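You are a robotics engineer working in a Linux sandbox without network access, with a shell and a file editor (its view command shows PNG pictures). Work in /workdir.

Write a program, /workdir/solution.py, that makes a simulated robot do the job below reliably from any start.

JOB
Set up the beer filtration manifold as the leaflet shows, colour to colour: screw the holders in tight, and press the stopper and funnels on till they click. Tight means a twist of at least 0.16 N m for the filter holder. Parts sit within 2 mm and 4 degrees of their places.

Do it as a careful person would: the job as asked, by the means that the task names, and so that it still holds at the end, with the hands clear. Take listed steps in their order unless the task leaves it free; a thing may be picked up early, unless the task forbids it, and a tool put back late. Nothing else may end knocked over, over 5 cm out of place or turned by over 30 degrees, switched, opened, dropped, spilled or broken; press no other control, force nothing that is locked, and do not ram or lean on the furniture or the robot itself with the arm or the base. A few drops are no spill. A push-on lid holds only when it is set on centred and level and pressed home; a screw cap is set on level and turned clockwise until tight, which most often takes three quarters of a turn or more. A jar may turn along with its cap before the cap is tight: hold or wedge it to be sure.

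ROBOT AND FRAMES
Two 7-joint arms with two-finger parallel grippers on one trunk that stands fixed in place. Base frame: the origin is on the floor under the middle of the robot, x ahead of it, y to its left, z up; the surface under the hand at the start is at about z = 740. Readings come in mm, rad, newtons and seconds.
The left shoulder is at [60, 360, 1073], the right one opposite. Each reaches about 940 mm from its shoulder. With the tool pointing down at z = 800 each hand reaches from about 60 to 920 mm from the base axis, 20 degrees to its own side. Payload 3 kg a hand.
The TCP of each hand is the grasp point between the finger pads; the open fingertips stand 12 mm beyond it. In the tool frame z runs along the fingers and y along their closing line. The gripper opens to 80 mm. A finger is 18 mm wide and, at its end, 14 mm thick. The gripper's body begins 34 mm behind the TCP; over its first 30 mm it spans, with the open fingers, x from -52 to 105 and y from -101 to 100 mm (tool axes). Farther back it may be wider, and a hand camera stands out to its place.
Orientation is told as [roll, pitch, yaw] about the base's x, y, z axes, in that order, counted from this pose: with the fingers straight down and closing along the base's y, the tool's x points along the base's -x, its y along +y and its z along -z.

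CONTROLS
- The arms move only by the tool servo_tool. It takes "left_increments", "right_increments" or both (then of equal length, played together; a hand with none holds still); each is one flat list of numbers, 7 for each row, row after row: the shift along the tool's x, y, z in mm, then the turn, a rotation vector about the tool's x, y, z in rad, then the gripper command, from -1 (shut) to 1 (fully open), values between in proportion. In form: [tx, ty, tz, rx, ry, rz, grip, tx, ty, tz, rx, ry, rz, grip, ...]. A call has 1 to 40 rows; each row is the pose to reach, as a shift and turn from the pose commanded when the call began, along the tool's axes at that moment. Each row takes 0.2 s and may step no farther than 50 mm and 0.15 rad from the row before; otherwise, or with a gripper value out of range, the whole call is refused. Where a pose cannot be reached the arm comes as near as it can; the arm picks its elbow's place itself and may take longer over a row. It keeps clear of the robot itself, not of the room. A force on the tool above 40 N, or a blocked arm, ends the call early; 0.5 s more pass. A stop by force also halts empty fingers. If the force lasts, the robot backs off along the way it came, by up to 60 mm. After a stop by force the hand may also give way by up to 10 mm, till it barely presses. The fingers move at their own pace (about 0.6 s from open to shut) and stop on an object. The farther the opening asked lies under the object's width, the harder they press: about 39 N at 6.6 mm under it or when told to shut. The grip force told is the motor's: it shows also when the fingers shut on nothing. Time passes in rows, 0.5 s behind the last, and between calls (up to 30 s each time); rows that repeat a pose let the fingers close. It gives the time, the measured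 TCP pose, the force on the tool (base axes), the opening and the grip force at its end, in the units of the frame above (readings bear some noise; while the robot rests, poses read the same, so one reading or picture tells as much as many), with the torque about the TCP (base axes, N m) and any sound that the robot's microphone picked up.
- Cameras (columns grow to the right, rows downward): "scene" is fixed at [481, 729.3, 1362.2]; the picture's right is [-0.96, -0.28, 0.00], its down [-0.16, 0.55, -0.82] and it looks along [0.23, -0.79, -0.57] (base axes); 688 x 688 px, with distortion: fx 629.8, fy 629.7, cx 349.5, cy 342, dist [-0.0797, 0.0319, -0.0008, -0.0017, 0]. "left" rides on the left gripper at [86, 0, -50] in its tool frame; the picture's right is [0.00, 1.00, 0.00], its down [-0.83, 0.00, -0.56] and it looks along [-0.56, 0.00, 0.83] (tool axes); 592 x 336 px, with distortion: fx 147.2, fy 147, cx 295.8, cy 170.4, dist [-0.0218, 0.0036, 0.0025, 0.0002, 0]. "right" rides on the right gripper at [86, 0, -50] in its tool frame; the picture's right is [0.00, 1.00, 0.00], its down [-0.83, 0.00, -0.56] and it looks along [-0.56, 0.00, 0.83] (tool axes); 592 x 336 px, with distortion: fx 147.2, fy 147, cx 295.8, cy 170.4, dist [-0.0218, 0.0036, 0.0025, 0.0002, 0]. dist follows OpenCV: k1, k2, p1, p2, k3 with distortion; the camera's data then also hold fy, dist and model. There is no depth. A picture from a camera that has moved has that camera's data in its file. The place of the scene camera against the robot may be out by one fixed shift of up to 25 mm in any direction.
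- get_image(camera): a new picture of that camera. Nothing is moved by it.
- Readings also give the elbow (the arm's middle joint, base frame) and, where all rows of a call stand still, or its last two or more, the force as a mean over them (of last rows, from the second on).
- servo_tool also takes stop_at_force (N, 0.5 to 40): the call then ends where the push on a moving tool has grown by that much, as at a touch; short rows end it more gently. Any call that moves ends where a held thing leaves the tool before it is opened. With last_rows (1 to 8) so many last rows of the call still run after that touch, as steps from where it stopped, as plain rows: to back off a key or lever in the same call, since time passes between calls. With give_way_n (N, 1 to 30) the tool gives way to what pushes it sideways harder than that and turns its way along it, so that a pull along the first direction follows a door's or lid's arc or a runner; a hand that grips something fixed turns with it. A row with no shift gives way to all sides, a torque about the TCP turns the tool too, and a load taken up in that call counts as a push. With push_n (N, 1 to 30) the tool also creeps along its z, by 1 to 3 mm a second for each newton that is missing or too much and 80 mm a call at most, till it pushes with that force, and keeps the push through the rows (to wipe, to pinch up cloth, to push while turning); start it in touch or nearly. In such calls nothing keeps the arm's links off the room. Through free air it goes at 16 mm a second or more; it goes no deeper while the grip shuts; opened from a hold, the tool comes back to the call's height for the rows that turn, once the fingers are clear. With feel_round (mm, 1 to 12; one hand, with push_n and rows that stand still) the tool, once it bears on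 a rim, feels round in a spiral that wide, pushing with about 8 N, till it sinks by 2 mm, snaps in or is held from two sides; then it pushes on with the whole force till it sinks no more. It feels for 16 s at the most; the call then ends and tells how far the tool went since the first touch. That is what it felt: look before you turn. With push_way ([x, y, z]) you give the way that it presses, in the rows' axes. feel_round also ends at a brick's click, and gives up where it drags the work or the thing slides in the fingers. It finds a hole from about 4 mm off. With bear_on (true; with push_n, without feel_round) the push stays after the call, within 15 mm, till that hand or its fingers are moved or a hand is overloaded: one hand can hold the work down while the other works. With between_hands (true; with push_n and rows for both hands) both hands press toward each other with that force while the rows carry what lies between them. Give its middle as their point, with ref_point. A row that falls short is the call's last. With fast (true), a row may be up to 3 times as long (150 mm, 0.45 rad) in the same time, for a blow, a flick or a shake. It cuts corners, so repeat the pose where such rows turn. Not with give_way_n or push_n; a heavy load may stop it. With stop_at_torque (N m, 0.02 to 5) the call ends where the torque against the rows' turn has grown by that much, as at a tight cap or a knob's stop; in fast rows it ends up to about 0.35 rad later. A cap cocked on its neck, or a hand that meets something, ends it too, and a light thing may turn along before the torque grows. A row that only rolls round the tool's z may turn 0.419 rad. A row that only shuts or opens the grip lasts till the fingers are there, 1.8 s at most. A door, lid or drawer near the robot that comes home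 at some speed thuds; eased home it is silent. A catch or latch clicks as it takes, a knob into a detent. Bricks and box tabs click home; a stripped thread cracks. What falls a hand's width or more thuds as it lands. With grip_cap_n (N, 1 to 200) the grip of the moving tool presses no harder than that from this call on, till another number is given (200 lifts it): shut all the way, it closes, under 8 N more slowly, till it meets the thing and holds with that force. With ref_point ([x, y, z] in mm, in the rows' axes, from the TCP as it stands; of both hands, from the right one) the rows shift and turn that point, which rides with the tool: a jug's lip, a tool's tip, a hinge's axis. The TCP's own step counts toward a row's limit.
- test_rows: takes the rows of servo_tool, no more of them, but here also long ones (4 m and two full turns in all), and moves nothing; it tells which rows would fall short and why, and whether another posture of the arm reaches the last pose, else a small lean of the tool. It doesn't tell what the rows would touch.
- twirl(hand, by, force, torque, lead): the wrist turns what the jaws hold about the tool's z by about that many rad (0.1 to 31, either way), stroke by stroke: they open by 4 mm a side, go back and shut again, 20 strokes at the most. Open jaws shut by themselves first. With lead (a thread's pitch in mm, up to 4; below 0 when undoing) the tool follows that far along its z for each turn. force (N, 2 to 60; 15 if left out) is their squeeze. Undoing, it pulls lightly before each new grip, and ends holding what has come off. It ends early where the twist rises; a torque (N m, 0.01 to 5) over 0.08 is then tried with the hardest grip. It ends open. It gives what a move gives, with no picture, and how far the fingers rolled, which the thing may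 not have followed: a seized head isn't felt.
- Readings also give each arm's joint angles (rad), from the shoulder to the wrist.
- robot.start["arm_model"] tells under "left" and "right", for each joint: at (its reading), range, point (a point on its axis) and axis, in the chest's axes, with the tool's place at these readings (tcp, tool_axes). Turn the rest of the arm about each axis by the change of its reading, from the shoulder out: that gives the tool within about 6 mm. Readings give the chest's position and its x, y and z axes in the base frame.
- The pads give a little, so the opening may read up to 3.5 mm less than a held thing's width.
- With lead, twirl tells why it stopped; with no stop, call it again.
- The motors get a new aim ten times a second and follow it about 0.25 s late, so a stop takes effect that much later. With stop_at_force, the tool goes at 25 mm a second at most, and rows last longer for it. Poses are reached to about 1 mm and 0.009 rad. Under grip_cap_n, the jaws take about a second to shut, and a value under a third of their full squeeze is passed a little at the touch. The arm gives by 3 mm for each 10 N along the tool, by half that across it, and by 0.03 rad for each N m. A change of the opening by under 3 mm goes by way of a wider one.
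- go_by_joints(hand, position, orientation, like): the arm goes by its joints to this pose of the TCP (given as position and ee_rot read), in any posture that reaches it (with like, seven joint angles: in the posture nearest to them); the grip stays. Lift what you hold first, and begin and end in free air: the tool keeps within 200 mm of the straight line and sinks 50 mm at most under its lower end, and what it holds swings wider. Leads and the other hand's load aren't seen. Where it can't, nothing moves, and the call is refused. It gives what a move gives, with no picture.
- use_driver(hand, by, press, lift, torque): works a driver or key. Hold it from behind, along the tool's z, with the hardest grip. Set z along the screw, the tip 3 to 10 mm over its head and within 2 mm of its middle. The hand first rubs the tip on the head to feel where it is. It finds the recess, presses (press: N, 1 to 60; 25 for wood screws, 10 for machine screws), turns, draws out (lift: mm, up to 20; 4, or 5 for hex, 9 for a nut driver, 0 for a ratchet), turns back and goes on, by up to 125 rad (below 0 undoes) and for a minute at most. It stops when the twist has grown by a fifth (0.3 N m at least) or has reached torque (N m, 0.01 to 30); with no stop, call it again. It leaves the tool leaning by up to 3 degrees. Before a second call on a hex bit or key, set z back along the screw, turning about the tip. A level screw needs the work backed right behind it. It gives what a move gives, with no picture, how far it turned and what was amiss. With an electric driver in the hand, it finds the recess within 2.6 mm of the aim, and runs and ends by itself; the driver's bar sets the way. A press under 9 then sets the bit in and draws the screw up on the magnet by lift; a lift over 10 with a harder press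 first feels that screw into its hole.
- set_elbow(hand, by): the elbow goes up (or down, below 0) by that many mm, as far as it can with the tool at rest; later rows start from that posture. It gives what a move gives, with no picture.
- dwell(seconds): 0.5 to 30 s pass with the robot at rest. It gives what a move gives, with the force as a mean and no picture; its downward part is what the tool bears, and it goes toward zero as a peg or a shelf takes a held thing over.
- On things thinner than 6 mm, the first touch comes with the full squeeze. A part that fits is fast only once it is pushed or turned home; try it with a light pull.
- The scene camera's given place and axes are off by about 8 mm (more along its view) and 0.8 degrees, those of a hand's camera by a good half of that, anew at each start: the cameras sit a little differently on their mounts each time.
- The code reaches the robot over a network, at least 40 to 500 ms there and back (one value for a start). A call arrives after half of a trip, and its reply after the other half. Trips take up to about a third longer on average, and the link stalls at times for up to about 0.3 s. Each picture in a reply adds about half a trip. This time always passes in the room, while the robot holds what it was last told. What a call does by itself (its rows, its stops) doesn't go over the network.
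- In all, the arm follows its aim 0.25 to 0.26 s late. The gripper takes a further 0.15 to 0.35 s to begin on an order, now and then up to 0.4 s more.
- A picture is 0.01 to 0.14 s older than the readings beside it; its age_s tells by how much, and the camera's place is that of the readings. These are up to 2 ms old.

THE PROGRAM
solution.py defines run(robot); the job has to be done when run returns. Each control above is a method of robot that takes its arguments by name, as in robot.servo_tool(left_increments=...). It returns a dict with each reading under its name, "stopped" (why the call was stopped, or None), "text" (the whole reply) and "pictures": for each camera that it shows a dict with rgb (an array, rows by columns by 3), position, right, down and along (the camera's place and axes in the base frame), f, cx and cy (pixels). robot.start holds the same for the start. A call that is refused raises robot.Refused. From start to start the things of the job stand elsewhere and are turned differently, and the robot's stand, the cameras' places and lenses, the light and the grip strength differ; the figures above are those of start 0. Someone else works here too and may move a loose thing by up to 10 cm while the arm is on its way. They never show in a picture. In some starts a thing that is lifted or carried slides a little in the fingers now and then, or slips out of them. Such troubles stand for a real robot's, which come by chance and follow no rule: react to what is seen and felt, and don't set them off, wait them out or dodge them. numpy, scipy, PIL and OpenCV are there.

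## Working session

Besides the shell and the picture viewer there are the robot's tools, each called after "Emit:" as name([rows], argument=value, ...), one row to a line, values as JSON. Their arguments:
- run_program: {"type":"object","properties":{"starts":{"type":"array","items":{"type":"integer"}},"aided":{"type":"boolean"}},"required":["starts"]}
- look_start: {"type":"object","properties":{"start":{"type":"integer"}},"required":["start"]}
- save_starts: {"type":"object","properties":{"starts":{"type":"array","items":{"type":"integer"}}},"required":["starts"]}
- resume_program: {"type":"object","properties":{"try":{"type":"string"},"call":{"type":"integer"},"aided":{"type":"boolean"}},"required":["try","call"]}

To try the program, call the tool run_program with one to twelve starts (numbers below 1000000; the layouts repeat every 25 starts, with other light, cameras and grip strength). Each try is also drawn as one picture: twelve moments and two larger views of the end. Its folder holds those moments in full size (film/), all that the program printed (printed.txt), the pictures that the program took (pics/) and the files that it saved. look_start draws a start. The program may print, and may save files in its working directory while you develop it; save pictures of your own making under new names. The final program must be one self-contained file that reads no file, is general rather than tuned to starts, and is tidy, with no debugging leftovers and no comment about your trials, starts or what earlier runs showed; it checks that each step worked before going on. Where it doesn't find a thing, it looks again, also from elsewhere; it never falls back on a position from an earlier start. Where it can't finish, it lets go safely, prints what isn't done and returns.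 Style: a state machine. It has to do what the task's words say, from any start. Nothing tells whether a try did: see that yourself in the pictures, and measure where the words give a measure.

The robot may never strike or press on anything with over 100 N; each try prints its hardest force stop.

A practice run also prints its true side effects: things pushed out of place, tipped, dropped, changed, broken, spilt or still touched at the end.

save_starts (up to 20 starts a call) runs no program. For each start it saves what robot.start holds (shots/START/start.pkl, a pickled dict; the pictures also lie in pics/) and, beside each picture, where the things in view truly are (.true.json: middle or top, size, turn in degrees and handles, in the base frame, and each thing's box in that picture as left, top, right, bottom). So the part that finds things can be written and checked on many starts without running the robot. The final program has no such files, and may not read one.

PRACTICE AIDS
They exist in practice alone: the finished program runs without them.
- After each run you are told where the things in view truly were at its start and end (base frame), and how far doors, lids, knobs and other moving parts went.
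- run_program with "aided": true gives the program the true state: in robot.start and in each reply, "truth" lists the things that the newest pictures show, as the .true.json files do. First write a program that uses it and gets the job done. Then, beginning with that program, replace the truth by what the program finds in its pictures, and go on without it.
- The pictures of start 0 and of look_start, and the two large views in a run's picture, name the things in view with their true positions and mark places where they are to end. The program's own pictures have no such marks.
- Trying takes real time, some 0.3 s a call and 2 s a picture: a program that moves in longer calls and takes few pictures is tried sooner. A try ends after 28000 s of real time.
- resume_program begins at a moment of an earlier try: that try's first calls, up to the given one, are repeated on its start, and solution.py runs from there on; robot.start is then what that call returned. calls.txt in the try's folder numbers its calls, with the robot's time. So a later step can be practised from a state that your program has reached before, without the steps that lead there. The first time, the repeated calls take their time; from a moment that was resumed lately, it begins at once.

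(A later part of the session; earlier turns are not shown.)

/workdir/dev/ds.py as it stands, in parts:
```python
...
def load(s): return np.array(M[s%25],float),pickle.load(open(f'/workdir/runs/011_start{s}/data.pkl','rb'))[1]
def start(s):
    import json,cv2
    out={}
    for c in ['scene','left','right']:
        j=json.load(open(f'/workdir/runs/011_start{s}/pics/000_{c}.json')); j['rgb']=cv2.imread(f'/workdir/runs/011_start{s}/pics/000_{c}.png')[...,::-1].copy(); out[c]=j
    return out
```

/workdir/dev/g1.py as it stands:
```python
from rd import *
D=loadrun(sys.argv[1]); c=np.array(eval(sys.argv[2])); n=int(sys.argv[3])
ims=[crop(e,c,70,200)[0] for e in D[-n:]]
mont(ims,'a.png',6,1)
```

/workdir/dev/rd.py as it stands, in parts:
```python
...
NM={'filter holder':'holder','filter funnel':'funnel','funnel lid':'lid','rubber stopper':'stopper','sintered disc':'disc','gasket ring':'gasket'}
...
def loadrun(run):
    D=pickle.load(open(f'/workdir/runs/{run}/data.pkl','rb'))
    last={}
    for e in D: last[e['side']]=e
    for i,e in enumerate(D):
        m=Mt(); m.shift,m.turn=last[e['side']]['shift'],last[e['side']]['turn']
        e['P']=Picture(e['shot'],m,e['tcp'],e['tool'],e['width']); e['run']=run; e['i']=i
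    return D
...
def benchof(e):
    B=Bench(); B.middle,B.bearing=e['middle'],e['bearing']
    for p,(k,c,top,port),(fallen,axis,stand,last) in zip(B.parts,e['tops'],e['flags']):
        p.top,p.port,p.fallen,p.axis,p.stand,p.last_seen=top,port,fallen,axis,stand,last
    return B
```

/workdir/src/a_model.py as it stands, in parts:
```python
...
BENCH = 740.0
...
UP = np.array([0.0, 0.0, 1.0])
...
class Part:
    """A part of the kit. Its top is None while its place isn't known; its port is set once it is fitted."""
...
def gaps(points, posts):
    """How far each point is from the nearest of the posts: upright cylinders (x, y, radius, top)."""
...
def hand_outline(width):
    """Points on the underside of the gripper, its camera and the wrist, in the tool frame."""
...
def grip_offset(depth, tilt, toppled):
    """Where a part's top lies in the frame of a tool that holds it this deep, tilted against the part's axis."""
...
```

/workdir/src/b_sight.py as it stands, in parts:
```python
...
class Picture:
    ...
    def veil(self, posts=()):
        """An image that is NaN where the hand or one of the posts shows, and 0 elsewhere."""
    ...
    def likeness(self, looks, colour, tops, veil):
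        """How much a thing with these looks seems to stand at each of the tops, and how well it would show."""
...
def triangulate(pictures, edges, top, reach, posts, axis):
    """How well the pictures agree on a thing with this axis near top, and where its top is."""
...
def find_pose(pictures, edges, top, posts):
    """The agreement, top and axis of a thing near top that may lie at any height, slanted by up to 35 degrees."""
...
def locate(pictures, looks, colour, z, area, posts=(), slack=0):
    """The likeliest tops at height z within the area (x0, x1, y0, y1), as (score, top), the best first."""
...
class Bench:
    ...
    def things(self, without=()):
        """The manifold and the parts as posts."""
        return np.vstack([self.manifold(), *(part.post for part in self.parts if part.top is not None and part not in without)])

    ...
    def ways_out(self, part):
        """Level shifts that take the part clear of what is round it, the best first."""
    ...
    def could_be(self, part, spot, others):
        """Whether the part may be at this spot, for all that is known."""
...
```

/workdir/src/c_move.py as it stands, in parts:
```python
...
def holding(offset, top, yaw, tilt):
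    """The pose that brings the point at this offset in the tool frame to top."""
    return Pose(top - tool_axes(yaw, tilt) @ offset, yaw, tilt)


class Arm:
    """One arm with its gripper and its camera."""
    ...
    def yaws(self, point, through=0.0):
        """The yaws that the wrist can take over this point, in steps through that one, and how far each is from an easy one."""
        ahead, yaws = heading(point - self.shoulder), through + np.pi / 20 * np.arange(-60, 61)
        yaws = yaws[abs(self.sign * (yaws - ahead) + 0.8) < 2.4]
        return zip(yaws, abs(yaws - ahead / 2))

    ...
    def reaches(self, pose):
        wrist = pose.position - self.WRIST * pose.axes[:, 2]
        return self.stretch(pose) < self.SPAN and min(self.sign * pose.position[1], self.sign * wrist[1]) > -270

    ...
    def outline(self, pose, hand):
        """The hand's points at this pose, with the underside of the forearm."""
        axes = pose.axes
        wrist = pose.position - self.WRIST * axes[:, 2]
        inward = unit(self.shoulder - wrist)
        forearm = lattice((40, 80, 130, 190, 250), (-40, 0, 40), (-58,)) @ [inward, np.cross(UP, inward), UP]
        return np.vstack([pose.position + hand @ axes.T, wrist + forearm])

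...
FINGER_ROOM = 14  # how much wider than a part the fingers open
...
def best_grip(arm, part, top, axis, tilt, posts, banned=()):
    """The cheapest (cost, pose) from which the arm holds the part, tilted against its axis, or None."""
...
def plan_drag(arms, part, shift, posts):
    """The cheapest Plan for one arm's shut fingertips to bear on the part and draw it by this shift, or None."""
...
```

```bash
cd /workdir/dev; cat > s1.py <<'EOF'
from rd import *
import os
def episodes(run):
    D=loadrun(run); eps=[]; cur=[]
    for e in D:
        if e['state']=='search' and (not cur or e['n']-cur[-1]['n']<12): cur.append(e)
        else:
            if cur: eps.append(cur)
            cur=[e] if e['state']=='search' else []
    if cur: eps.append(cur)
    return eps
if __name__=='__main__':
  for run in sorted(os.listdir('/workdir/runs')):
    if run[:3] not in sys.argv[1:]: continue
    last=None
    for ep in episodes(run):
        e=ep[0]
        if 'flags' not in e: continue
        B=benchof(e)
        for p in B.parts:
            if p.top is None and p.fallen and not p.kind.body:
                known=[q.top for q in B.parts if q.kind is p.kind and q.top is not None]
                T=[t for t in e['truth'] if NM.get(t['name'])==p.kind.name and all(np.linalg.norm(np.array(t['centre'][:2])-k[:2])>12 for k in known)]
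                key=str([t['centre'] for t in T])
                if key==last: continue
                last=key
                print(run,e['i'],len(ep),p,[(t['centre'],t['tilt']) for t in T],'last',p.last_seen)
                P=[x['P'] for x in ep[:2]]; kind=p.kind; others=B.things()
                area=(*B.AREA[:2],B.middle[1]-580,B.middle[1]+580); z=BENCH+(kind.rest+kind.height)/2
                for s,t in locate(P,kind.looks,None,z,area,others,4):
                    a,top=triangulate(P,kind.edges,t,12,others,UP)
                    a2,top2,ax=find_pose(P,kind.edges,t,others)
                    d=min([np.linalg.norm(np.array(x['centre'][:2])-top[:2]) for x in T] or [999])
                    lk=np.mean([q.likeness(kind.looks,None,top2[None],q.veil(others))[0][0] for q in P])
                    print('    %s s%.2f a%.2f a2 %.2f lk %.2f'%('TRUE ' if d<12 else '     ',s,a,a2,lk),t,top2,'could',B.could_be(p,t,others))
EOF
OMP_NUM_THREADS=1 timeout 550 python s1.py 025 027 030 2>&1 | cut -c1-150
```

```text
025_start1 28 2 disc [([452.0, -185.0, 757.0], 0)] last [ 452.4 -185.2  778.5]
    TRUE  s0.74 a0.40 a2 0.46 lk 0.61 [ 452.   -184.21  754.  ] [ 452.94 -185.79  754.39] could True
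          s0.45 a0.12 a2 0.28 lk 0.41 [744.   231.79 754.  ] [707.93 176.92 782.58] could True
          s0.45 a0.16 a2 0.36 lk 0.26 [ 380.   -188.21  754.  ] [ 380.79 -184.62  774.02] could True
          s0.44 a0.12 a2 0.39 lk 0.56 [740.   191.79 754.  ] [695.05 133.16 787.23] could True
          s0.42 a0.14 a2 0.28 lk 0.52 [884.   183.79 754.  ] [745.18  76.6  818.12] could True
          s0.40 a0.13 a2 0.19 lk 0.19 [ 452.   -264.21  754.  ] [ 464.86 -274.91  742.52] could True
025_start12 26 2 disc [([609.0, -219.0, 757.0], 0), ([616.0, -302.0, 757.0], 0)] last [ 617.  -301.7  797.6]
    TRUE  s0.84 a0.29 a2 0.56 lk 0.83 [ 616.   -295.87  754.  ] [ 615.07 -300.16  756.96] could True
    TRUE  s0.68 a0.40 a2 0.44 lk 0.60 [ 612.   -215.87  754.  ] [ 610.01 -219.4   754.41] could True
          s0.46 a0.17 a2 0.26 lk 0.44 [ 872.   -159.87  754.  ] [ 815.13 -173.98  799.24] could True
          s0.46 a0.07 a2 0.33 lk 0.56 [956.    60.13 754.  ] [1029.85  102.86  730.92] could True
          s0.46 a0.01 a2 0.38 lk 0.28 [ 792.   -227.87  754.  ] [ 765.26 -216.26  783.24] could True
          s0.45 a0.20 a2 0.52 lk 0.38 [ 540.   -223.87  754.  ] [ 537.25 -224.93  761.73] could True
025_start21 42 2 lid [([484.0, -88.0, 752.0], 0)] last [487.3 -84.2 961.2]
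    TRUE  s0.92 a0.97 a2 0.97 lk 1.00 [484.   -85.83 765.  ] [485.61 -87.57 765.4 ] could True
          s0.58 a0.21 a2 0.27 lk 0.51 [524.   198.17 765.  ] [521.88 211.97 764.31] could True
          s0.55 a0.04 a2 0.27 lk 0.52 [ 656.   -205.83  765.  ] [ 657.41 -220.45  765.67] could True
          s0.52 a0.14 a2 0.22 lk 0.32 [ 740.   -245.83  765.  ] [ 724.54 -248.3   754.54] could True
          s0.40 a0.01 a2 0.21 lk 0.52 [ 708.   -225.83  765.  ] [ 714.04 -231.37  765.97] could True
          s0.36 a0.18 a2 0.26 lk 0.33 [576.   274.17 765.  ] [553.51 246.03 784.99] could True
025_start9 26 2 disc [([622.0, -308.0, 757.0], 0), ([650.0, -386.0, 757.0], 0)] last [ 649.1 -387.7  885.9]
    TRUE  s0.84 a0.59 a2 0.60 lk 0.72 [ 648.   -383.94  754.  ] [ 651.56 -387.97  755.41] could True
    TRUE  s0.70 a0.46 a2 0.52 lk 0.56 [ 628.   -307.94  754.  ] [ 622.51 -307.39  758.64] could True
          s0.42 a0.19 a2 0.34 lk 0.10 [ 556.   -331.94  754.  ] [ 557.9  -342.99  754.05] could True
          s0.41 a0.06 a2 0.27 lk 0.43 [940.   -43.94 754.  ] [874.65 -88.91 794.64] could True
          s0.39 a0.16 a2 0.40 lk 0.06 [ 584.   -411.94  754.  ] [ 589.61 -406.97  750.18] could True
          s0.39 a0.16 a2 0.29 lk 0.25 [848.   -75.94 754.  ] [ 813.05 -107.82  785.75] could True
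027_start23 24 3 disc [([586.0, -272.0, 751.0], 150)] last [ 586.2 -272.1  885.9]
    TRUE  s0.71 a0.32 a2 0.62 lk 0.55 [ 580.   -279.97  754.  ] [ 588.55 -270.05  751.78] could True
          s0.52 a0.10 a2 0.30 lk 0.47 [ 884.   -219.97  754.  ] [ 831.45 -222.63  786.86] could True
          s0.51 a0.07 a2 0.36 lk 0.38 [ 800.   -283.97  754.  ] [ 783.81 -272.44  768.19] could True
          s0.50 a0.25 a2 0.38 lk 0.73 [ 556.   -307.97  754.  ] [ 561.82 -301.34  764.44] could True
          s0.41 a0.05 a2 0.51 lk 0.18 [ 492.   -331.97  754.  ] [ 495.46 -327.31  751.27] could True
          s0.41 a0.23 a2 0.34 lk 0.36 [ 764.   -143.97  754.  ] [ 739.97 -165.66  779.93] could True
027_start23 32 2 disc [([596.0, -268.0, 747.0], 169)] last [ 655.29 -256.26  749.21]
          s0.62 a0.14 a2 0.28 lk 0.50 [908.   -15.97 754.  ] [834.15 -82.64 817.21] could True
    TRUE  s0.59 a0.43 a2 0.50 lk 0.55 [ 596.   -267.97  754.  ] [ 597.82 -268.74  752.5 ] could True
          s0.58 a0.29 a2 0.31 lk 0.41 [908.   -59.97 754.  ] [904.23 -62.38 763.87] could True
          s0.42 a0.24 a2 0.35 lk 0.40 [ 756.   -151.97  754.  ] [ 742.71 -167.65  785.5 ] could True
          s0.39 a0.12 a2 0.19 lk 0.40 [ 928.   -307.97  754.  ] [ 939.53 -307.39  749.88] could True
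          s0.37 a0.02 a2 0.19 lk 0.43 [944.    -3.97 754.  ] [964.52  10.73 739.43] could True
030_start13 28 2 disc [([586.0, -222.0, 744.0], 0)] last [ 606.3 -227.5  884.2]
          s0.67 a0.15 a2 0.47 lk 0.49 [ 928.   -289.99  754.  ] [ 885.14 -271.19  782.32] could True
          s0.53 a0.26 a2 0.31 lk 0.44 [ 596.   -313.99  754.  ] [ 593.39 -312.67  765.99] could True
          s0.43 a0.22 a2 0.35 lk 0.25 [ 916.   -121.99  754.  ] [ 862.88 -143.87  795.88] could True
    TRUE  s0.42 a0.78 a2 0.80 lk 0.51 [ 588.   -221.99  754.  ] [ 586.88 -222.17  746.29] could True
          s0.42 a0.28 a2 0.39 lk 0.14 [ 880.   -173.99  754.  ] [ 875.7  -187.51  769.73] could True
          s0.36 a0.11 a2 0.43 lk 0.62 [ 928.   -253.99  754.  ] [ 929.45 -273.98  755.04] could True
030_start13 45 2 disc [([596.0, -226.0, 744.0], 0)] last [ 626.2 -213.1  884.6]
          s0.63 a0.08 a2 0.45 lk 0.39 [ 924.   -289.99  754.  ] [ 878.54 -270.17  786.36] could True
    TRUE  s0.48 a0.79 a2 0.84 lk 0.59 [ 600.   -225.99  754.  ] [ 597.23 -226.26  746.04] could True
          s0.45 a0.38 a2 0.39 lk 0.26 [ 912.   -133.99  754.  ] [ 866.11 -143.51  795.05] could True
          s0.42 a0.29 a2 0.30 lk 0.32 [ 876.   -177.99  754.  ] [ 865.66 -172.6   764.86] could True
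          s0.36 a0.19 a2 0.25 lk 0.21 [892.    18.01 754.  ] [852.46  -3.62 773.51] could True
          s0.32 a0.14 a2 0.21 lk 0.22 [ 580.   -301.99  754.  ] [ 591.41 -320.21  733.22] could True
030_start13 50 2 disc [([548.0, -176.0, 744.0], 0)] last [ 547.02 -175.97  747.34]
          s0.62 a0.34 a2 0.35 lk 0.23 [ 932.   -293.99  754.  ] [ 881.01 -271.72  789.9 ] could True
          s0.42 a0.34 a2 0.40 lk 0.63 [ 884.   -177.99  754.  ] [ 877.03 -174.1   758.4 ] could True
          s0.42 a0.24 a2 0.33 lk 0.13 [ 628.   -233.99  754.  ] [ 632.18 -240.41  749.36] could True
    TRUE  s0.38 a0.77 a2 0.82 lk 0.49 [ 548.   -173.99  754.  ] [ 548.5  -177.04  746.14] could True
          s0.38 a0.05 a2 0.19 lk 0.44 [896.    10.01 754.  ] [1020.92   66.51  678.57] could True
          s0.33 a0.11 a2 0.34 lk 0.17 [ 592.   -305.99  754.  ] [ 604.63 -320.5   746.39] could True
030_start13 59 2 gasket [([580.0, -190.0, 742.0], 0)] last [ 580.1 -189.6  885.5]
    TRUE  s0.81 a0.71 a2 0.72 lk 1.00 [ 580.   -189.99  751.5 ] [ 580.34 -189.59  744.15] could True
          s0.27 a0.11 a2 0.13 lk 0.31 [ 616.   -197.99  751.5 ] [ 616.42 -205.15  743.42] could True
          s0.21 a0.09 a2 0.08 lk 0.19 [ 592.   -225.99  751.5 ] [ 584.5  -228.95  739.42] could True
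          s0.18 a0.01 a2 0.08 lk 0.17 [ 604.   -161.99  751.5 ] [ 607.51 -168.94  758.04] could True
          s0.18 a0.01 a2 0.08 lk 0.19 [ 552.   -165.99  751.5 ] [ 542.87 -176.39  738.59] could True
          s0.18 a0.01 a2 0.08 lk 0.20 [ 552.   -213.99  751.5 ] [ 545.41 -201.3   754.53] could True
030_start13 68 2 gasket [([628.0, -200.0, 742.0], 0)] last [ 631.4 -199.4  885.9]
    TRUE  s0.61 a0.44 a2 0.56 lk 0.45 [ 628.   -197.99  751.5 ] [ 624.62 -198.01  752.05] could True
          s0.24 a0.02 a2 0.10 lk 0.25 [ 632.   -161.99  751.5 ] [ 623.32 -160.93  736.71] could True
          s0.17 a0.06 a2 0.08 lk 0.15 [ 596.   -177.99  751.5 ] [ 597.58 -173.83  739.56] could True
          s0.13 a0.06 a2 0.08 lk 0.15 [ 592.   -213.99  751.5 ] [ 587.88 -197.3   741.62] could True
030_start23 26 2 disc [([669.0, -290.0, 744.0], 0)] last [ 580.7 -205.9  884.4]
          s0.61 a0.10 a2 0.25 lk 1.00 [ 568.   -291.88  754.  ] [ 561.61 -297.09  754.11] could True
          s0.59 a0.09 a2 0.25 lk 0.22 [640.   112.12 754.  ] [656.67 108.48 756.51] could True
          s0.52 a0.16 a2 0.28 lk 0.71 [920.   192.12 754.  ] [898.27 170.86 766.93] could True
          s0.48 a0.09 a2 0.30 lk 0.25 [ 800.   -291.88  754.  ] [ 768.74 -269.56  785.69] could True
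          s0.46 a0.22 a2 0.29 lk 0.48 [932.   152.12 754.  ] [885.17 111.56 782.41] could True
          s0.45 a0.22 a2 0.35 lk 0.34 [ 888.   -263.88  754.  ] [ 890.59 -267.38  756.43] could True
030_start23 93 5 disc [([588.0, -258.0, 747.0], 168)] last [ 558.6 -215.8  884.4]
    TRUE  s0.57 a0.63 a2 0.74 lk 0.57 [ 584.   -259.88  754.  ] [ 589.42 -257.37  751.33] could True
          s0.53 a0.08 a2 0.48 lk 0.47 [ 804.   -291.88  754.  ] [ 867.05 -307.82  706.21] could True
          s0.51 a0.14 a2 0.39 lk 0.45 [644.   112.12 754.  ] [640.23  91.2  768.79] could True
          s0.48 a0.07 a2 0.28 lk 0.75 [940.   204.12 754.  ] [937.58 201.79 755.19] could True
          s0.45 a0.25 a2 0.26 lk 0.54 [952.   160.12 754.  ] [905.6  123.9  777.44] could True
          s0.42 a0.23 a2 0.39 lk 0.38 [ 908.   -311.88  754.  ] [ 880.67 -300.29  771.22] could True
030_start23 101 2 disc [([639.0, -258.0, 744.0], 180)] last [ 659.73 -257.32  750.52]
          s0.65 a0.15 a2 0.28 lk 0.48 [900.   -15.88 754.  ] [829.19 -84.98 817.66] could True
          s0.58 a0.31 a2 0.30 lk 0.48 [896.   -63.88 754.  ] [887.86 -70.18 767.99] could True
          s0.46 a0.27 a2 0.40 lk 0.38 [ 756.   -147.88  754.  ] [ 741.97 -168.09  788.18] could True
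          s0.44 a0.22 a2 0.29 lk 0.36 [ 596.   -183.88  754.  ] [ 589.79 -195.46  758.85] could True
          s0.42 a0.16 a2 0.21 lk 0.71 [ 928.   -263.88  754.  ] [ 931.48 -264.78  761.5 ] could True
          s0.41 a0.06 a2 0.31 lk 0.61 [ 928.   -307.88  754.  ] [ 965.51 -312.09  734.16] could True
030_start23 126 2 gasket [([513.0, -92.0, 742.0], 180)] last [537.1 -97.1 883.4]
    TRUE  s0.81 a0.77 a2 0.78 lk 1.00 [512.   -91.88 751.5 ] [513.51 -91.23 745.24] could True
          s0.32 a0.01 a2 0.13 lk 0.09 [ 544.   -111.88  751.5 ] [ 539.39 -113.95  757.06] could True
          s0.30 a0.06 a2 0.12 lk 0.23 [540.   -67.88 751.5 ] [525.95 -53.78 739.98] could True
          s0.18 a0.01 a2 0.07 lk 0.14 [488.   -63.88 751.5 ] [486.02 -68.31 754.71] could True
          s0.17 a0.01 a2 0.08 lk 0.15 [ 488.   -119.88  751.5 ] [ 491.14 -122.38  750.89] could True
030_start23 135 12 gasket [([-865.0, -1577.0, 22.0], 90)] last [ 537.7 -123.7  885. ]
030_start7 26 2 disc [([628.0, -191.0, 744.0], 0)] last [ 625.2 -153.5  886.1]
          s0.54 a0.03 a2 0.35 lk 0.34 [ 852.   -198.14  754.  ] [ 812.17 -179.56  787.36] could True
          s0.53 a0.25 a2 0.19 lk 0.35 [680.   173.86 754.  ] [692.82 224.01 719.22] could True
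    TRUE  s0.52 a0.63 a2 0.72 lk 0.56 [ 624.   -186.14  754.  ] [ 628.43 -191.91  745.31] could True
          s0.46 a0.10 a2 0.31 lk 0.13 [832.   -18.14 754.  ] [801.17 -53.37 792.68] could True
          s0.45 a0.29 a2 0.45 lk 0.46 [828.   -58.14 754.  ] [802.85 -74.37 783.08] could True
          s0.39 a0.24 a2 0.27 lk 0.17 [800.   -86.14 754.  ] [803.16 -94.93 768.66] could True
030_start7 35 2 disc [([669.0, -142.0, 758.0], 90)] last [ 620.5 -160.6  884.9]
          s0.56 a0.03 a2 0.38 lk 0.38 [ 852.   -194.14  754.  ] [ 818.75 -180.02  783.03] could True
          s0.47 a0.10 a2 0.34 lk 0.14 [832.   -18.14 754.  ] [801.93 -53.68 792.78] could True
          s0.44 a0.31 a2 0.53 lk 0.44 [828.   -54.14 754.  ] [804.12 -73.89 782.13] could True
          s0.41 a0.16 a2 0.28 lk 0.36 [ 956.   -186.14  754.  ] [ 898.12 -176.98  788.9 ] could True
          s0.39 a0.25 a2 0.27 lk 0.12 [804.   -86.14 754.  ] [805.79 -96.26 768.58] could True
          s0.38 a0.01 a2 0.32 lk 0.11 [ 652.   -130.14  754.  ] [ 644.72 -141.2   746.01] could True
030_start8 28 3 disc [([648.0, -197.0, 744.0], 0)] last [ 648.2 -199.3  883.5]
          s0.57 a0.13 a2 0.16 lk 0.06 [ 660.   -286.03  754.  ] [ 654.66 -266.07  807.15] could True
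    TRUE  s0.53 a0.75 a2 0.79 lk 0.62 [ 648.   -198.03  754.  ] [ 648.25 -197.88  750.66] could True
          s0.50 a0.33 a2 0.31 lk 0.24 [812.   133.97 754.  ] [781.83  68.   785.53] could True
          s0.35 a0.22 a2 0.29 lk 0.20 [ 588.   -142.03  754.  ] [ 575.25 -140.14  745.75] could True
          s0.35 a0.23 a2 0.33 lk 0.24 [788.    17.97 754.  ] [798.15  29.82 752.95] could True
          s0.35 a0.08 a2 0.24 lk 0.23 [876.    73.97 754.  ] [839.24  38.22 789.35] could True
030_start8 48 2 disc [([632.0, -199.0, 744.0], 0)] last [ 637.5 -171.4  884.9]
    TRUE  s0.55 a0.74 a2 0.83 lk 0.64 [ 628.   -198.03  754.  ] [ 633.9  -198.1   747.55] could True
          s0.53 a0.16 a2 0.30 lk 0.24 [812.   125.97 754.  ] [790.01  79.32 776.62] could True
          s0.44 a0.19 a2 0.19 lk 0.28 [880.     1.97 754.  ] [800.44 -41.81 812.84] could True
          s0.37 a0.04 a2 0.30 lk 0.18 [ 656.   -286.03  754.  ] [ 668.69 -290.6   755.44] could True
          s0.35 a0.04 a2 0.28 lk 0.23 [796.   -22.03 754.  ] [784.25 -27.24 772.85] could True
          s0.33 a0.19 a2 0.35 lk 0.20 [788.   -78.03 754.  ] [774.31 -81.91 775.61] could True
030_start8 57 3 gasket [([605.0, -314.0, 759.0], 170)] last [ 609.5 -141.1  885.5]
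030_start8 66 2 gasket [([631.0, -307.0, 755.0], 0)] last [ 605.24 -314.25  762.06]
    TRUE  s0.80 a0.81 a2 0.86 lk 1.00 [ 632.   -306.03  751.5 ] [ 630.84 -306.88  758.34] could True
          s0.19 a0.07 a2 0.10 lk 0.16 [ 656.   -278.03  751.5 ] [ 650.6  -271.88  753.97] could True
          s0.18 a0.00 a2 0.09 lk 0.17 [ 604.   -282.03  751.5 ] [ 595.65 -289.1   752.47] could True
          s0.18 a0.06 a2 0.09 lk 0.14 [ 652.   -338.03  751.5 ] [ 666.6 -326.1  755.3] could True
          s0.18 a0.00 a2 0.08 lk 0.12 [ 600.   -326.03  751.5 ] [ 603.01 -334.67  748.27] could True
          s0.14 a0.03 a2 0.10 lk 0.20 [ 676.   -310.03  751.5 ] [ 668.53 -315.39  757.83] could True
030_start8 70 2 gasket [([625.0, -210.0, 742.0], 0)] last [ 623.9 -215.9  884.7]
    TRUE  s0.82 a0.80 a2 0.80 lk 1.00 [ 624.   -210.03  751.5 ] [ 624.98 -209.92  746.3 ] could True
          s0.23 a0.07 a2 0.09 lk 0.20 [ 632.   -174.03  751.5 ] [ 642.87 -174.65  742.69] could True
          s0.22 a0.01 a2 0.09 lk 0.20 [ 596.   -186.03  751.5 ] [ 593.77 -189.32  753.81] could True
          s0.19 a0.03 a2 0.08 lk 0.20 [ 660.   -202.03  751.5 ] [ 659.78 -217.79  759.13] could True
          s0.19 a0.07 a2 0.09 lk 0.19 [ 648.   -238.03  751.5 ] [ 656.02 -234.11  747.58] could True
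          s0.18 a0.07 a2 0.09 lk 0.15 [ 612.   -246.03  751.5 ] [ 614.23 -248.49  741.56] could True
```

```bash
cd /workdir/dev; cat g4.py; grep -v "^      #" ../runs/030_start13/log.txt | tail -12 | cut -c1-330; OMP_NUM_THREADS=1 python g1.py 030_start13 "[628,-200,742]" 6
```

```text
from rd import *
import time
class Rb: start=pickle.load(open('/workdir/shots/0/start.pkl','rb'))
arms=[Arm(Rb,'left'),Arm(Rb,'right')]
for run,top,axis in [('026_start13',[616,-271.3,751.2],[.05,.26,.96]),('026_start23',[580.1,-253.6,750.6],[.26,.1,.96]),('024_start4',[568.66,207.8,767],[.2,.97,.15])]:
    D=loadrun(run); B=benchof(D[-1]); p=[p for p in B.parts if p.axis is None][0]; p.top=np.array(top); p.axis=unit(np.array(axis))
    t0=time.time(); W=B.ways_out(p); print(run,p,len(W),W[:4])
    for k,s in enumerate(W[:12]):
        pl=plan_drag(arms,p,s,B.posts([p]))
        if pl: print(k,s,pl.cost,pl.arm.side,pl.pick); break
    print(time.time()-t0)
[search] t1167 #528 gasket red right
   middle [659.95, -109.99] 0.08 [('gasket', array([ 628. , -198. ,  751.5])), ('blue funnel', array([724.,  50., 818.])), ('red funnel', array([494.9, -47.9, 818. ])), ('lid', array([736., -90., 765.])), ('lid', array([ 572., -558.,  765.]))]
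[choose] t1178 #535 gasket red right
[inspect] t1178 #535 gasket red right
   seen gasket 0.58 at [ 627.5 -200.1  745.9] [[0.0, 0.0, 1.0]] true-d [0.5 0.1] top-d -0.9 tilt 0 [628.0, -200.0, 742.0] cd [-0.5 -0.1  1.4]
   cpu 6.4
[choose] t1186 #543 gasket red right
[check] t1186 #543 gasket red right
   pat disc 0.4 true-d [-0. -0.] top-d 0.4 tilt 0
[choose] t1213 #551 gasket red right
   !! Stuck there is no way to take hold of the gasket
[give_up] t1213 #551  red right
```

View /workdir/dev/a.png

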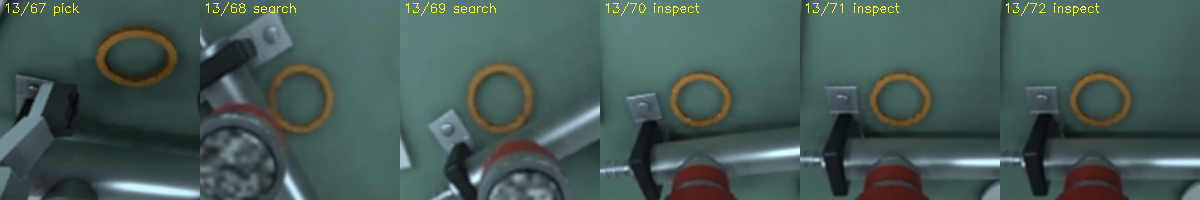

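```bash
cd /workdir/dev; cat > g5.py <<'EOF'
from rd import *
import time
class Rb: start=pickle.load(open('/workdir/shots/0/start.pkl','rb'))
arms=[Arm(Rb,'left'),Arm(Rb,'right')]
D=loadrun('030_start13'); B=benchof(D[-1]); p=[p for p in B.parts if p.axis is None][0]; p.top=np.array([627.5,-200.1,745.9]); p.axis=UP
W=B.ways_out(p); print(len(W),W[:12])
posts=B.posts([p])
tips = Part(p.kind._replace(width=-FINGER_ROOM, depth=0))
for off in (0,-8,-14):
  for tilt in (0,-.3,.3,-.6,.6,.9,1.1):
    print(off,tilt,best_grip(arms[1],tips,p.crest+[off,0,0],UP,tilt,posts))
for k,s in enumerate(W[:12]):
    pl=plan_drag(arms,p,s,posts)
    print(k,s,pl and (pl.cost,pl.arm.side,pl.pick))
EOF
OMP_NUM_THREADS=1 python g5.py
```

```text
22 [array([-49.5,  49.5,   0. ]), array([-60.62,  35.  ,   0.  ]), array([-67.61,  18.12,   0.  ]), array([-70.,   0.,   0.]), array([-35.  ,  60.62,   0.  ]), array([-31.82,  31.82,   0.  ]), array([-38.97,  22.5 ,   0.  ]), array([-22.5 ,  38.97,   0.  ]), array([-43.47,  11.65,   0.  ]), array([-18.12,  67.61,   0.  ]), array([-45.,   0.,   0.]), array([-12.5 ,  21.65,   0.  ])]
0 0 None
0 -0.3 None
0 0.3 None
0 -0.6 None
0 0.6 None
0 0.9 None
0 1.1 None
-8 0 None
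-8 -0.3 None
-8 0.3 None
-8 -0.6 None
-8 0.6 None
-8 0.9 None
-8 1.1 None
-14 0 None
-14 -0.3 None
-14 0.3 None
-14 -0.6 None
-14 0.6 None
-14 0.9 None
-14 1.1 None
0 [-49.5  49.5   0. ] None
1 [-60.62  35.     0.  ] None
2 [-67.61  18.12   0.  ] None
3 [-70.   0.   0.] None
4 [-35.    60.62   0.  ] None
5 [-31.82  31.82   0.  ] None
6 [-38.97  22.5    0.  ] None
7 [-22.5   38.97   0.  ] None
8 [-43.47  11.65   0.  ] None
9 [-18.12  67.61   0.  ] None
10 [-45.   0.   0.] None
11 [-12.5   21.65   0.  ] None
```

```bash
cd /workdir/dev; cat > g5.py <<'EOF'
from rd import *
import time
class Rb: start=pickle.load(open('/workdir/shots/0/start.pkl','rb'))
arms=[Arm(Rb,'left'),Arm(Rb,'right')]
D=loadrun('030_start13'); B=benchof(D[-1]); p=[p for p in B.parts if p.axis is None][0]; p.top=np.array([627.5,-200.1,745.9]); p.axis=UP
posts=B.posts([p]); hand=hand_outline(0)
for off in (0,-10):
 for tilt in (0,-.3,.3,-.6,.6,.9):
  out=[]
  for arm in arms[1:]:
    for yaw,tw in arm.yaws(p.top):
        pose=holding(grip_offset(0,tilt,False),p.top+[off,0,0],yaw,tilt); pts=arm.outline(pose,hand)
        g=gaps(pts,posts); k=g.argmin()
        out.append((round(g[k],1),round(yaw,2),arm.reaches(pose),(pts[k]-pose.position)@pose.axes,pts[k]))
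  print(off,tilt,max(out,key=lambda o:o[0]))
EOF
OMP_NUM_THREADS=1 python g5.py
```

```text
0 0 (np.float64(-13.9), np.float64(2.98), np.True_, array([ 21., -90., -34.]), array([ 662.32, -114.49,  791.9 ]))
0 -0.3 (np.float64(-14.0), np.float64(0.79), np.True_, array([-21., -30., -34.]), array([ 656.66, -213.36,  798.71]))
0 0.3 (np.float64(-3.6), np.float64(3.14), np.True_, array([ 40.,   7., -70.]), array([ 646.26, -207.1 ,  838.72]))
0 -0.6 (np.float64(-3.6), np.float64(0.0), np.True_, array([-52.,   0., -47.]), array([ 641.23, -200.1 ,  829.04]))
0 0.6 (np.float64(-3.7), np.float64(2.98), np.True_, array([ 72., -14., -44.]), array([ 661.23, -191.27,  837.85]))
0 0.9 (np.float64(-0.1), np.float64(2.83), np.True_, array([-9., 14., 12.]), array([ 620.81, -212.65,  745.9 ]))
-10 0 (np.float64(-12.1), np.float64(2.98), np.True_, array([ 40.,  -7., -70.]), array([ 658.1 , -199.44,  827.9 ]))
-10 -0.3 (np.float64(-7.2), np.float64(0.79), np.True_, array([-21., -30., -34.]), array([ 646.66, -213.36,  798.71]))
-10 0.3 (np.float64(-4.3), np.float64(2.98), np.True_, array([ 72., -14., -44.]), array([ 676.  , -195.19,  823.34]))
-10 -0.6 (np.float64(-0.1), np.float64(-0.16), np.True_, array([  9., -14.,  12.]), array([ 612.05, -213.41,  745.9 ]))
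-10 0.6 (np.float64(-2.1), np.float64(2.98), np.True_, array([ 72., -14., -44.]), array([ 651.23, -191.27,  837.85]))
-10 0.9 (np.float64(-0.1), np.float64(2.83), np.True_, array([-9., 14., 12.]), array([ 610.81, -212.65,  745.9 ]))
```

```bash
cd /workdir/dev; cat > s2.py <<'EOF'
from s1 import *
for run in sorted(os.listdir('/workdir/runs')):
    if run[:3] not in sys.argv[1:]: continue
    last=None
    for ep in episodes(run):
        e=ep[0]
        if 'flags' not in e or len(ep)<2 or not e['truth']: continue
        B=benchof(e)
        for p in B.parts:
            if p.top is None and (not p.fallen or p.kind.body) and p.last_seen is not None:
                P=[x['P'] for x in ep[:2]]; kind=p.kind; others=B.things()
                T=[t for t in e['truth'] if NM.get(t['name'])==p.kind.name]
                area=(*B.AREA[:2],B.middle[1]-580,B.middle[1]+580); z=BENCH+kind.rest; out=[]
                for s,t in locate(P,kind.looks,p.colour,z,area,others,0)[:3]:
                    if s<0.25: continue
                    a2,top2,ax=find_pose(P,kind.edges,t,others)
                    d=min([np.linalg.norm(np.array(x['centre'][:2])-t[:2]) for x in T] or [999])
                    out.append('%s s%.2f a%.2f d%.0f'%('TRUE' if d<14 else 'f',s,a2,np.linalg.norm(top2-t)))
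                print(run,e['i'],len(ep),p,p.fallen,out,flush=True)
EOF
OMP_NUM_THREADS=1 timeout 560 python s2.py 022 023 024 025 026 027 028 029 030 2>&1 | cut -c1-170 | head -70
```

```text
023_start3 20 5 blue holder True []
023_start3 20 5 red holder False []
023_start3 20 5 stopper False ['TRUE s0.87 a0.87 d3']
023_start4 20 4 blue holder True []
023_start4 20 4 red holder False []
023_start4 20 4 blue funnel False ['TRUE s0.58 a0.46 d4', 'f s0.31 a0.10 d27']
023_start5 20 6 blue holder True []
023_start5 20 6 red holder False []
023_start5 41 6 red holder True []
023_start5 54 2 stopper True ['TRUE s0.63 a0.97 d5']
023_start5 71 4 blue funnel True []
024_start3 20 7 blue holder True []
024_start3 20 7 red holder False []
024_start3 20 7 stopper False ['TRUE s0.87 a0.90 d3']
024_start3 30 7 blue holder True []
024_start3 40 12 blue holder True []
024_start4 20 4 blue holder True []
024_start4 20 4 red holder False []
024_start4 31 12 red holder True []
024_start4 31 12 blue funnel False []
024_start4 31 12 red funnel False ['TRUE s0.61 a0.13 d41']
024_start5 20 6 blue holder True []
024_start5 20 6 red holder False []
024_start5 37 8 red holder True []
024_start5 37 8 blue funnel False ['TRUE s0.53 a0.33 d5']
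024_start5 64 2 stopper True ['TRUE s0.56 a0.96 d5']
024_start5 81 12 blue funnel True []
025_start1 28 2 gasket False ['TRUE s0.67 a0.89 d2', 'TRUE s0.66 a0.73 d1']
025_start1 28 2 gasket False ['TRUE s0.67 a0.89 d2', 'TRUE s0.66 a0.73 d1']
025_start10 40 2 lid False ['TRUE s0.93 a0.96 d2', 'f s0.59 a0.27 d19', 'f s0.54 a0.25 d25']
025_start12 26 2 disc False ['TRUE s0.76 a0.57 d8', 'TRUE s0.64 a0.44 d7', 'f s0.44 a0.24 d43']
025_start12 26 2 gasket False ['TRUE s0.66 a0.95 d2', 'TRUE s0.66 a0.47 d2']
025_start12 26 2 gasket False ['TRUE s0.66 a0.95 d2', 'TRUE s0.66 a0.47 d2']
025_start21 24 2 stopper False ['TRUE s0.74 a0.85 d3']
025_start9 26 2 disc False ['TRUE s0.79 a0.60 d10', 'TRUE s0.66 a0.52 d4', 'f s0.40 a0.39 d10']
025_start9 26 2 gasket False ['TRUE s0.67 a0.96 d1', 'TRUE s0.66 a0.54 d3']
025_start9 26 2 gasket False ['TRUE s0.67 a0.96 d1', 'TRUE s0.66 a0.54 d3']
026_start13 26 2 disc False ['TRUE s0.67 a0.59 d5', 'TRUE s0.66 a0.53 d8', 'f s0.52 a0.55 d45']
026_start13 26 2 gasket False ['TRUE s0.66 a0.92 d2', 'TRUE s0.65 a0.79 d4']
026_start13 26 2 gasket False ['TRUE s0.66 a0.92 d2', 'TRUE s0.65 a0.79 d4']
026_start13 33 2 disc False ['TRUE s0.70 a0.62 d5', 'TRUE s0.59 a0.54 d6', 'f s0.55 a0.54 d41']
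026_start13 33 2 gasket False ['TRUE s0.66 a0.90 d2', 'TRUE s0.65 a0.82 d4']
026_start13 33 2 gasket False ['TRUE s0.66 a0.90 d2', 'TRUE s0.65 a0.82 d4']
026_start13 42 2 gasket False ['TRUE s0.68 a0.96 d2']
026_start2 26 2 disc False ['TRUE s0.64 a0.46 d12', 'TRUE s0.61 a0.41 d8', 'f s0.30 a0.39 d6']
026_start2 26 2 gasket False ['TRUE s0.67 a0.91 d2', 'TRUE s0.64 a0.84 d2']
026_start2 26 2 gasket False ['TRUE s0.67 a0.91 d2', 'TRUE s0.64 a0.84 d2']
026_start2 40 2 red funnel False ['TRUE s0.58 a0.35 d3']
026_start23 26 2 disc False ['TRUE s0.80 a0.58 d8', 'TRUE s0.62 a0.51 d4', 'f s0.57 a0.32 d39']
026_start23 26 2 gasket False ['TRUE s0.68 a0.95 d2', 'TRUE s0.67 a0.77 d1']
026_start23 26 2 gasket False ['TRUE s0.68 a0.95 d2', 'TRUE s0.67 a0.77 d1']
026_start23 33 2 gasket False ['TRUE s0.66 a0.96 d1', 'TRUE s0.65 a0.66 d2']
026_start23 33 2 gasket False ['TRUE s0.66 a0.96 d1', 'TRUE s0.65 a0.66 d2']
026_start23 47 2 gasket False ['TRUE s0.65 a0.55 d2']
026_start24 27 2 stopper True ['TRUE s0.74 a0.94 d3', 'f s0.34 a0.11 d23']
026_start24 34 2 stopper True ['TRUE s0.68 a0.94 d5', 'f s0.44 a0.10 d10']
026_start24 43 2 disc False ['TRUE s0.69 a0.54 d6', 'TRUE s0.67 a0.48 d10', 'f s0.53 a0.53 d36']
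026_start24 43 2 gasket False ['TRUE s0.69 a0.95 d3', 'TRUE s0.67 a0.92 d2']
026_start24 43 2 gasket False ['TRUE s0.69 a0.95 d3', 'TRUE s0.67 a0.92 d2']
026_start24 52 2 gasket False ['TRUE s0.68 a0.96 d3', 'TRUE s0.68 a0.97 d2']
026_start24 52 2 gasket False ['TRUE s0.68 a0.96 d3', 'TRUE s0.68 a0.97 d2']
026_start24 61 2 gasket False ['TRUE s0.70 a0.92 d3', 'TRUE s0.69 a0.86 d3']
026_start24 61 2 lid False ['TRUE s0.89 a0.91 d3', 'f s0.55 a0.25 d15', 'f s0.54 a0.26 d7']
026_start24 70 2 lid False ['TRUE s0.86 a0.63 d3', 'f s0.54 a0.27 d6', 'f s0.54 a0.26 d9']
027_start23 24 3 gasket False ['TRUE s0.65 a0.81 d2']
027_start23 24 3 gasket False ['TRUE s0.65 a0.81 d2']
030_start13 28 2 gasket False ['TRUE s0.66 a0.94 d2']
030_start13 34 2 disc False ['f s0.66 a0.48 d47', 'f s0.41 a0.39 d15', 'TRUE s0.35 a0.87 d16']
030_start13 45 2 gasket False ['TRUE s0.65 a0.68 d2']
030_start23 93 5 gasket False []
```

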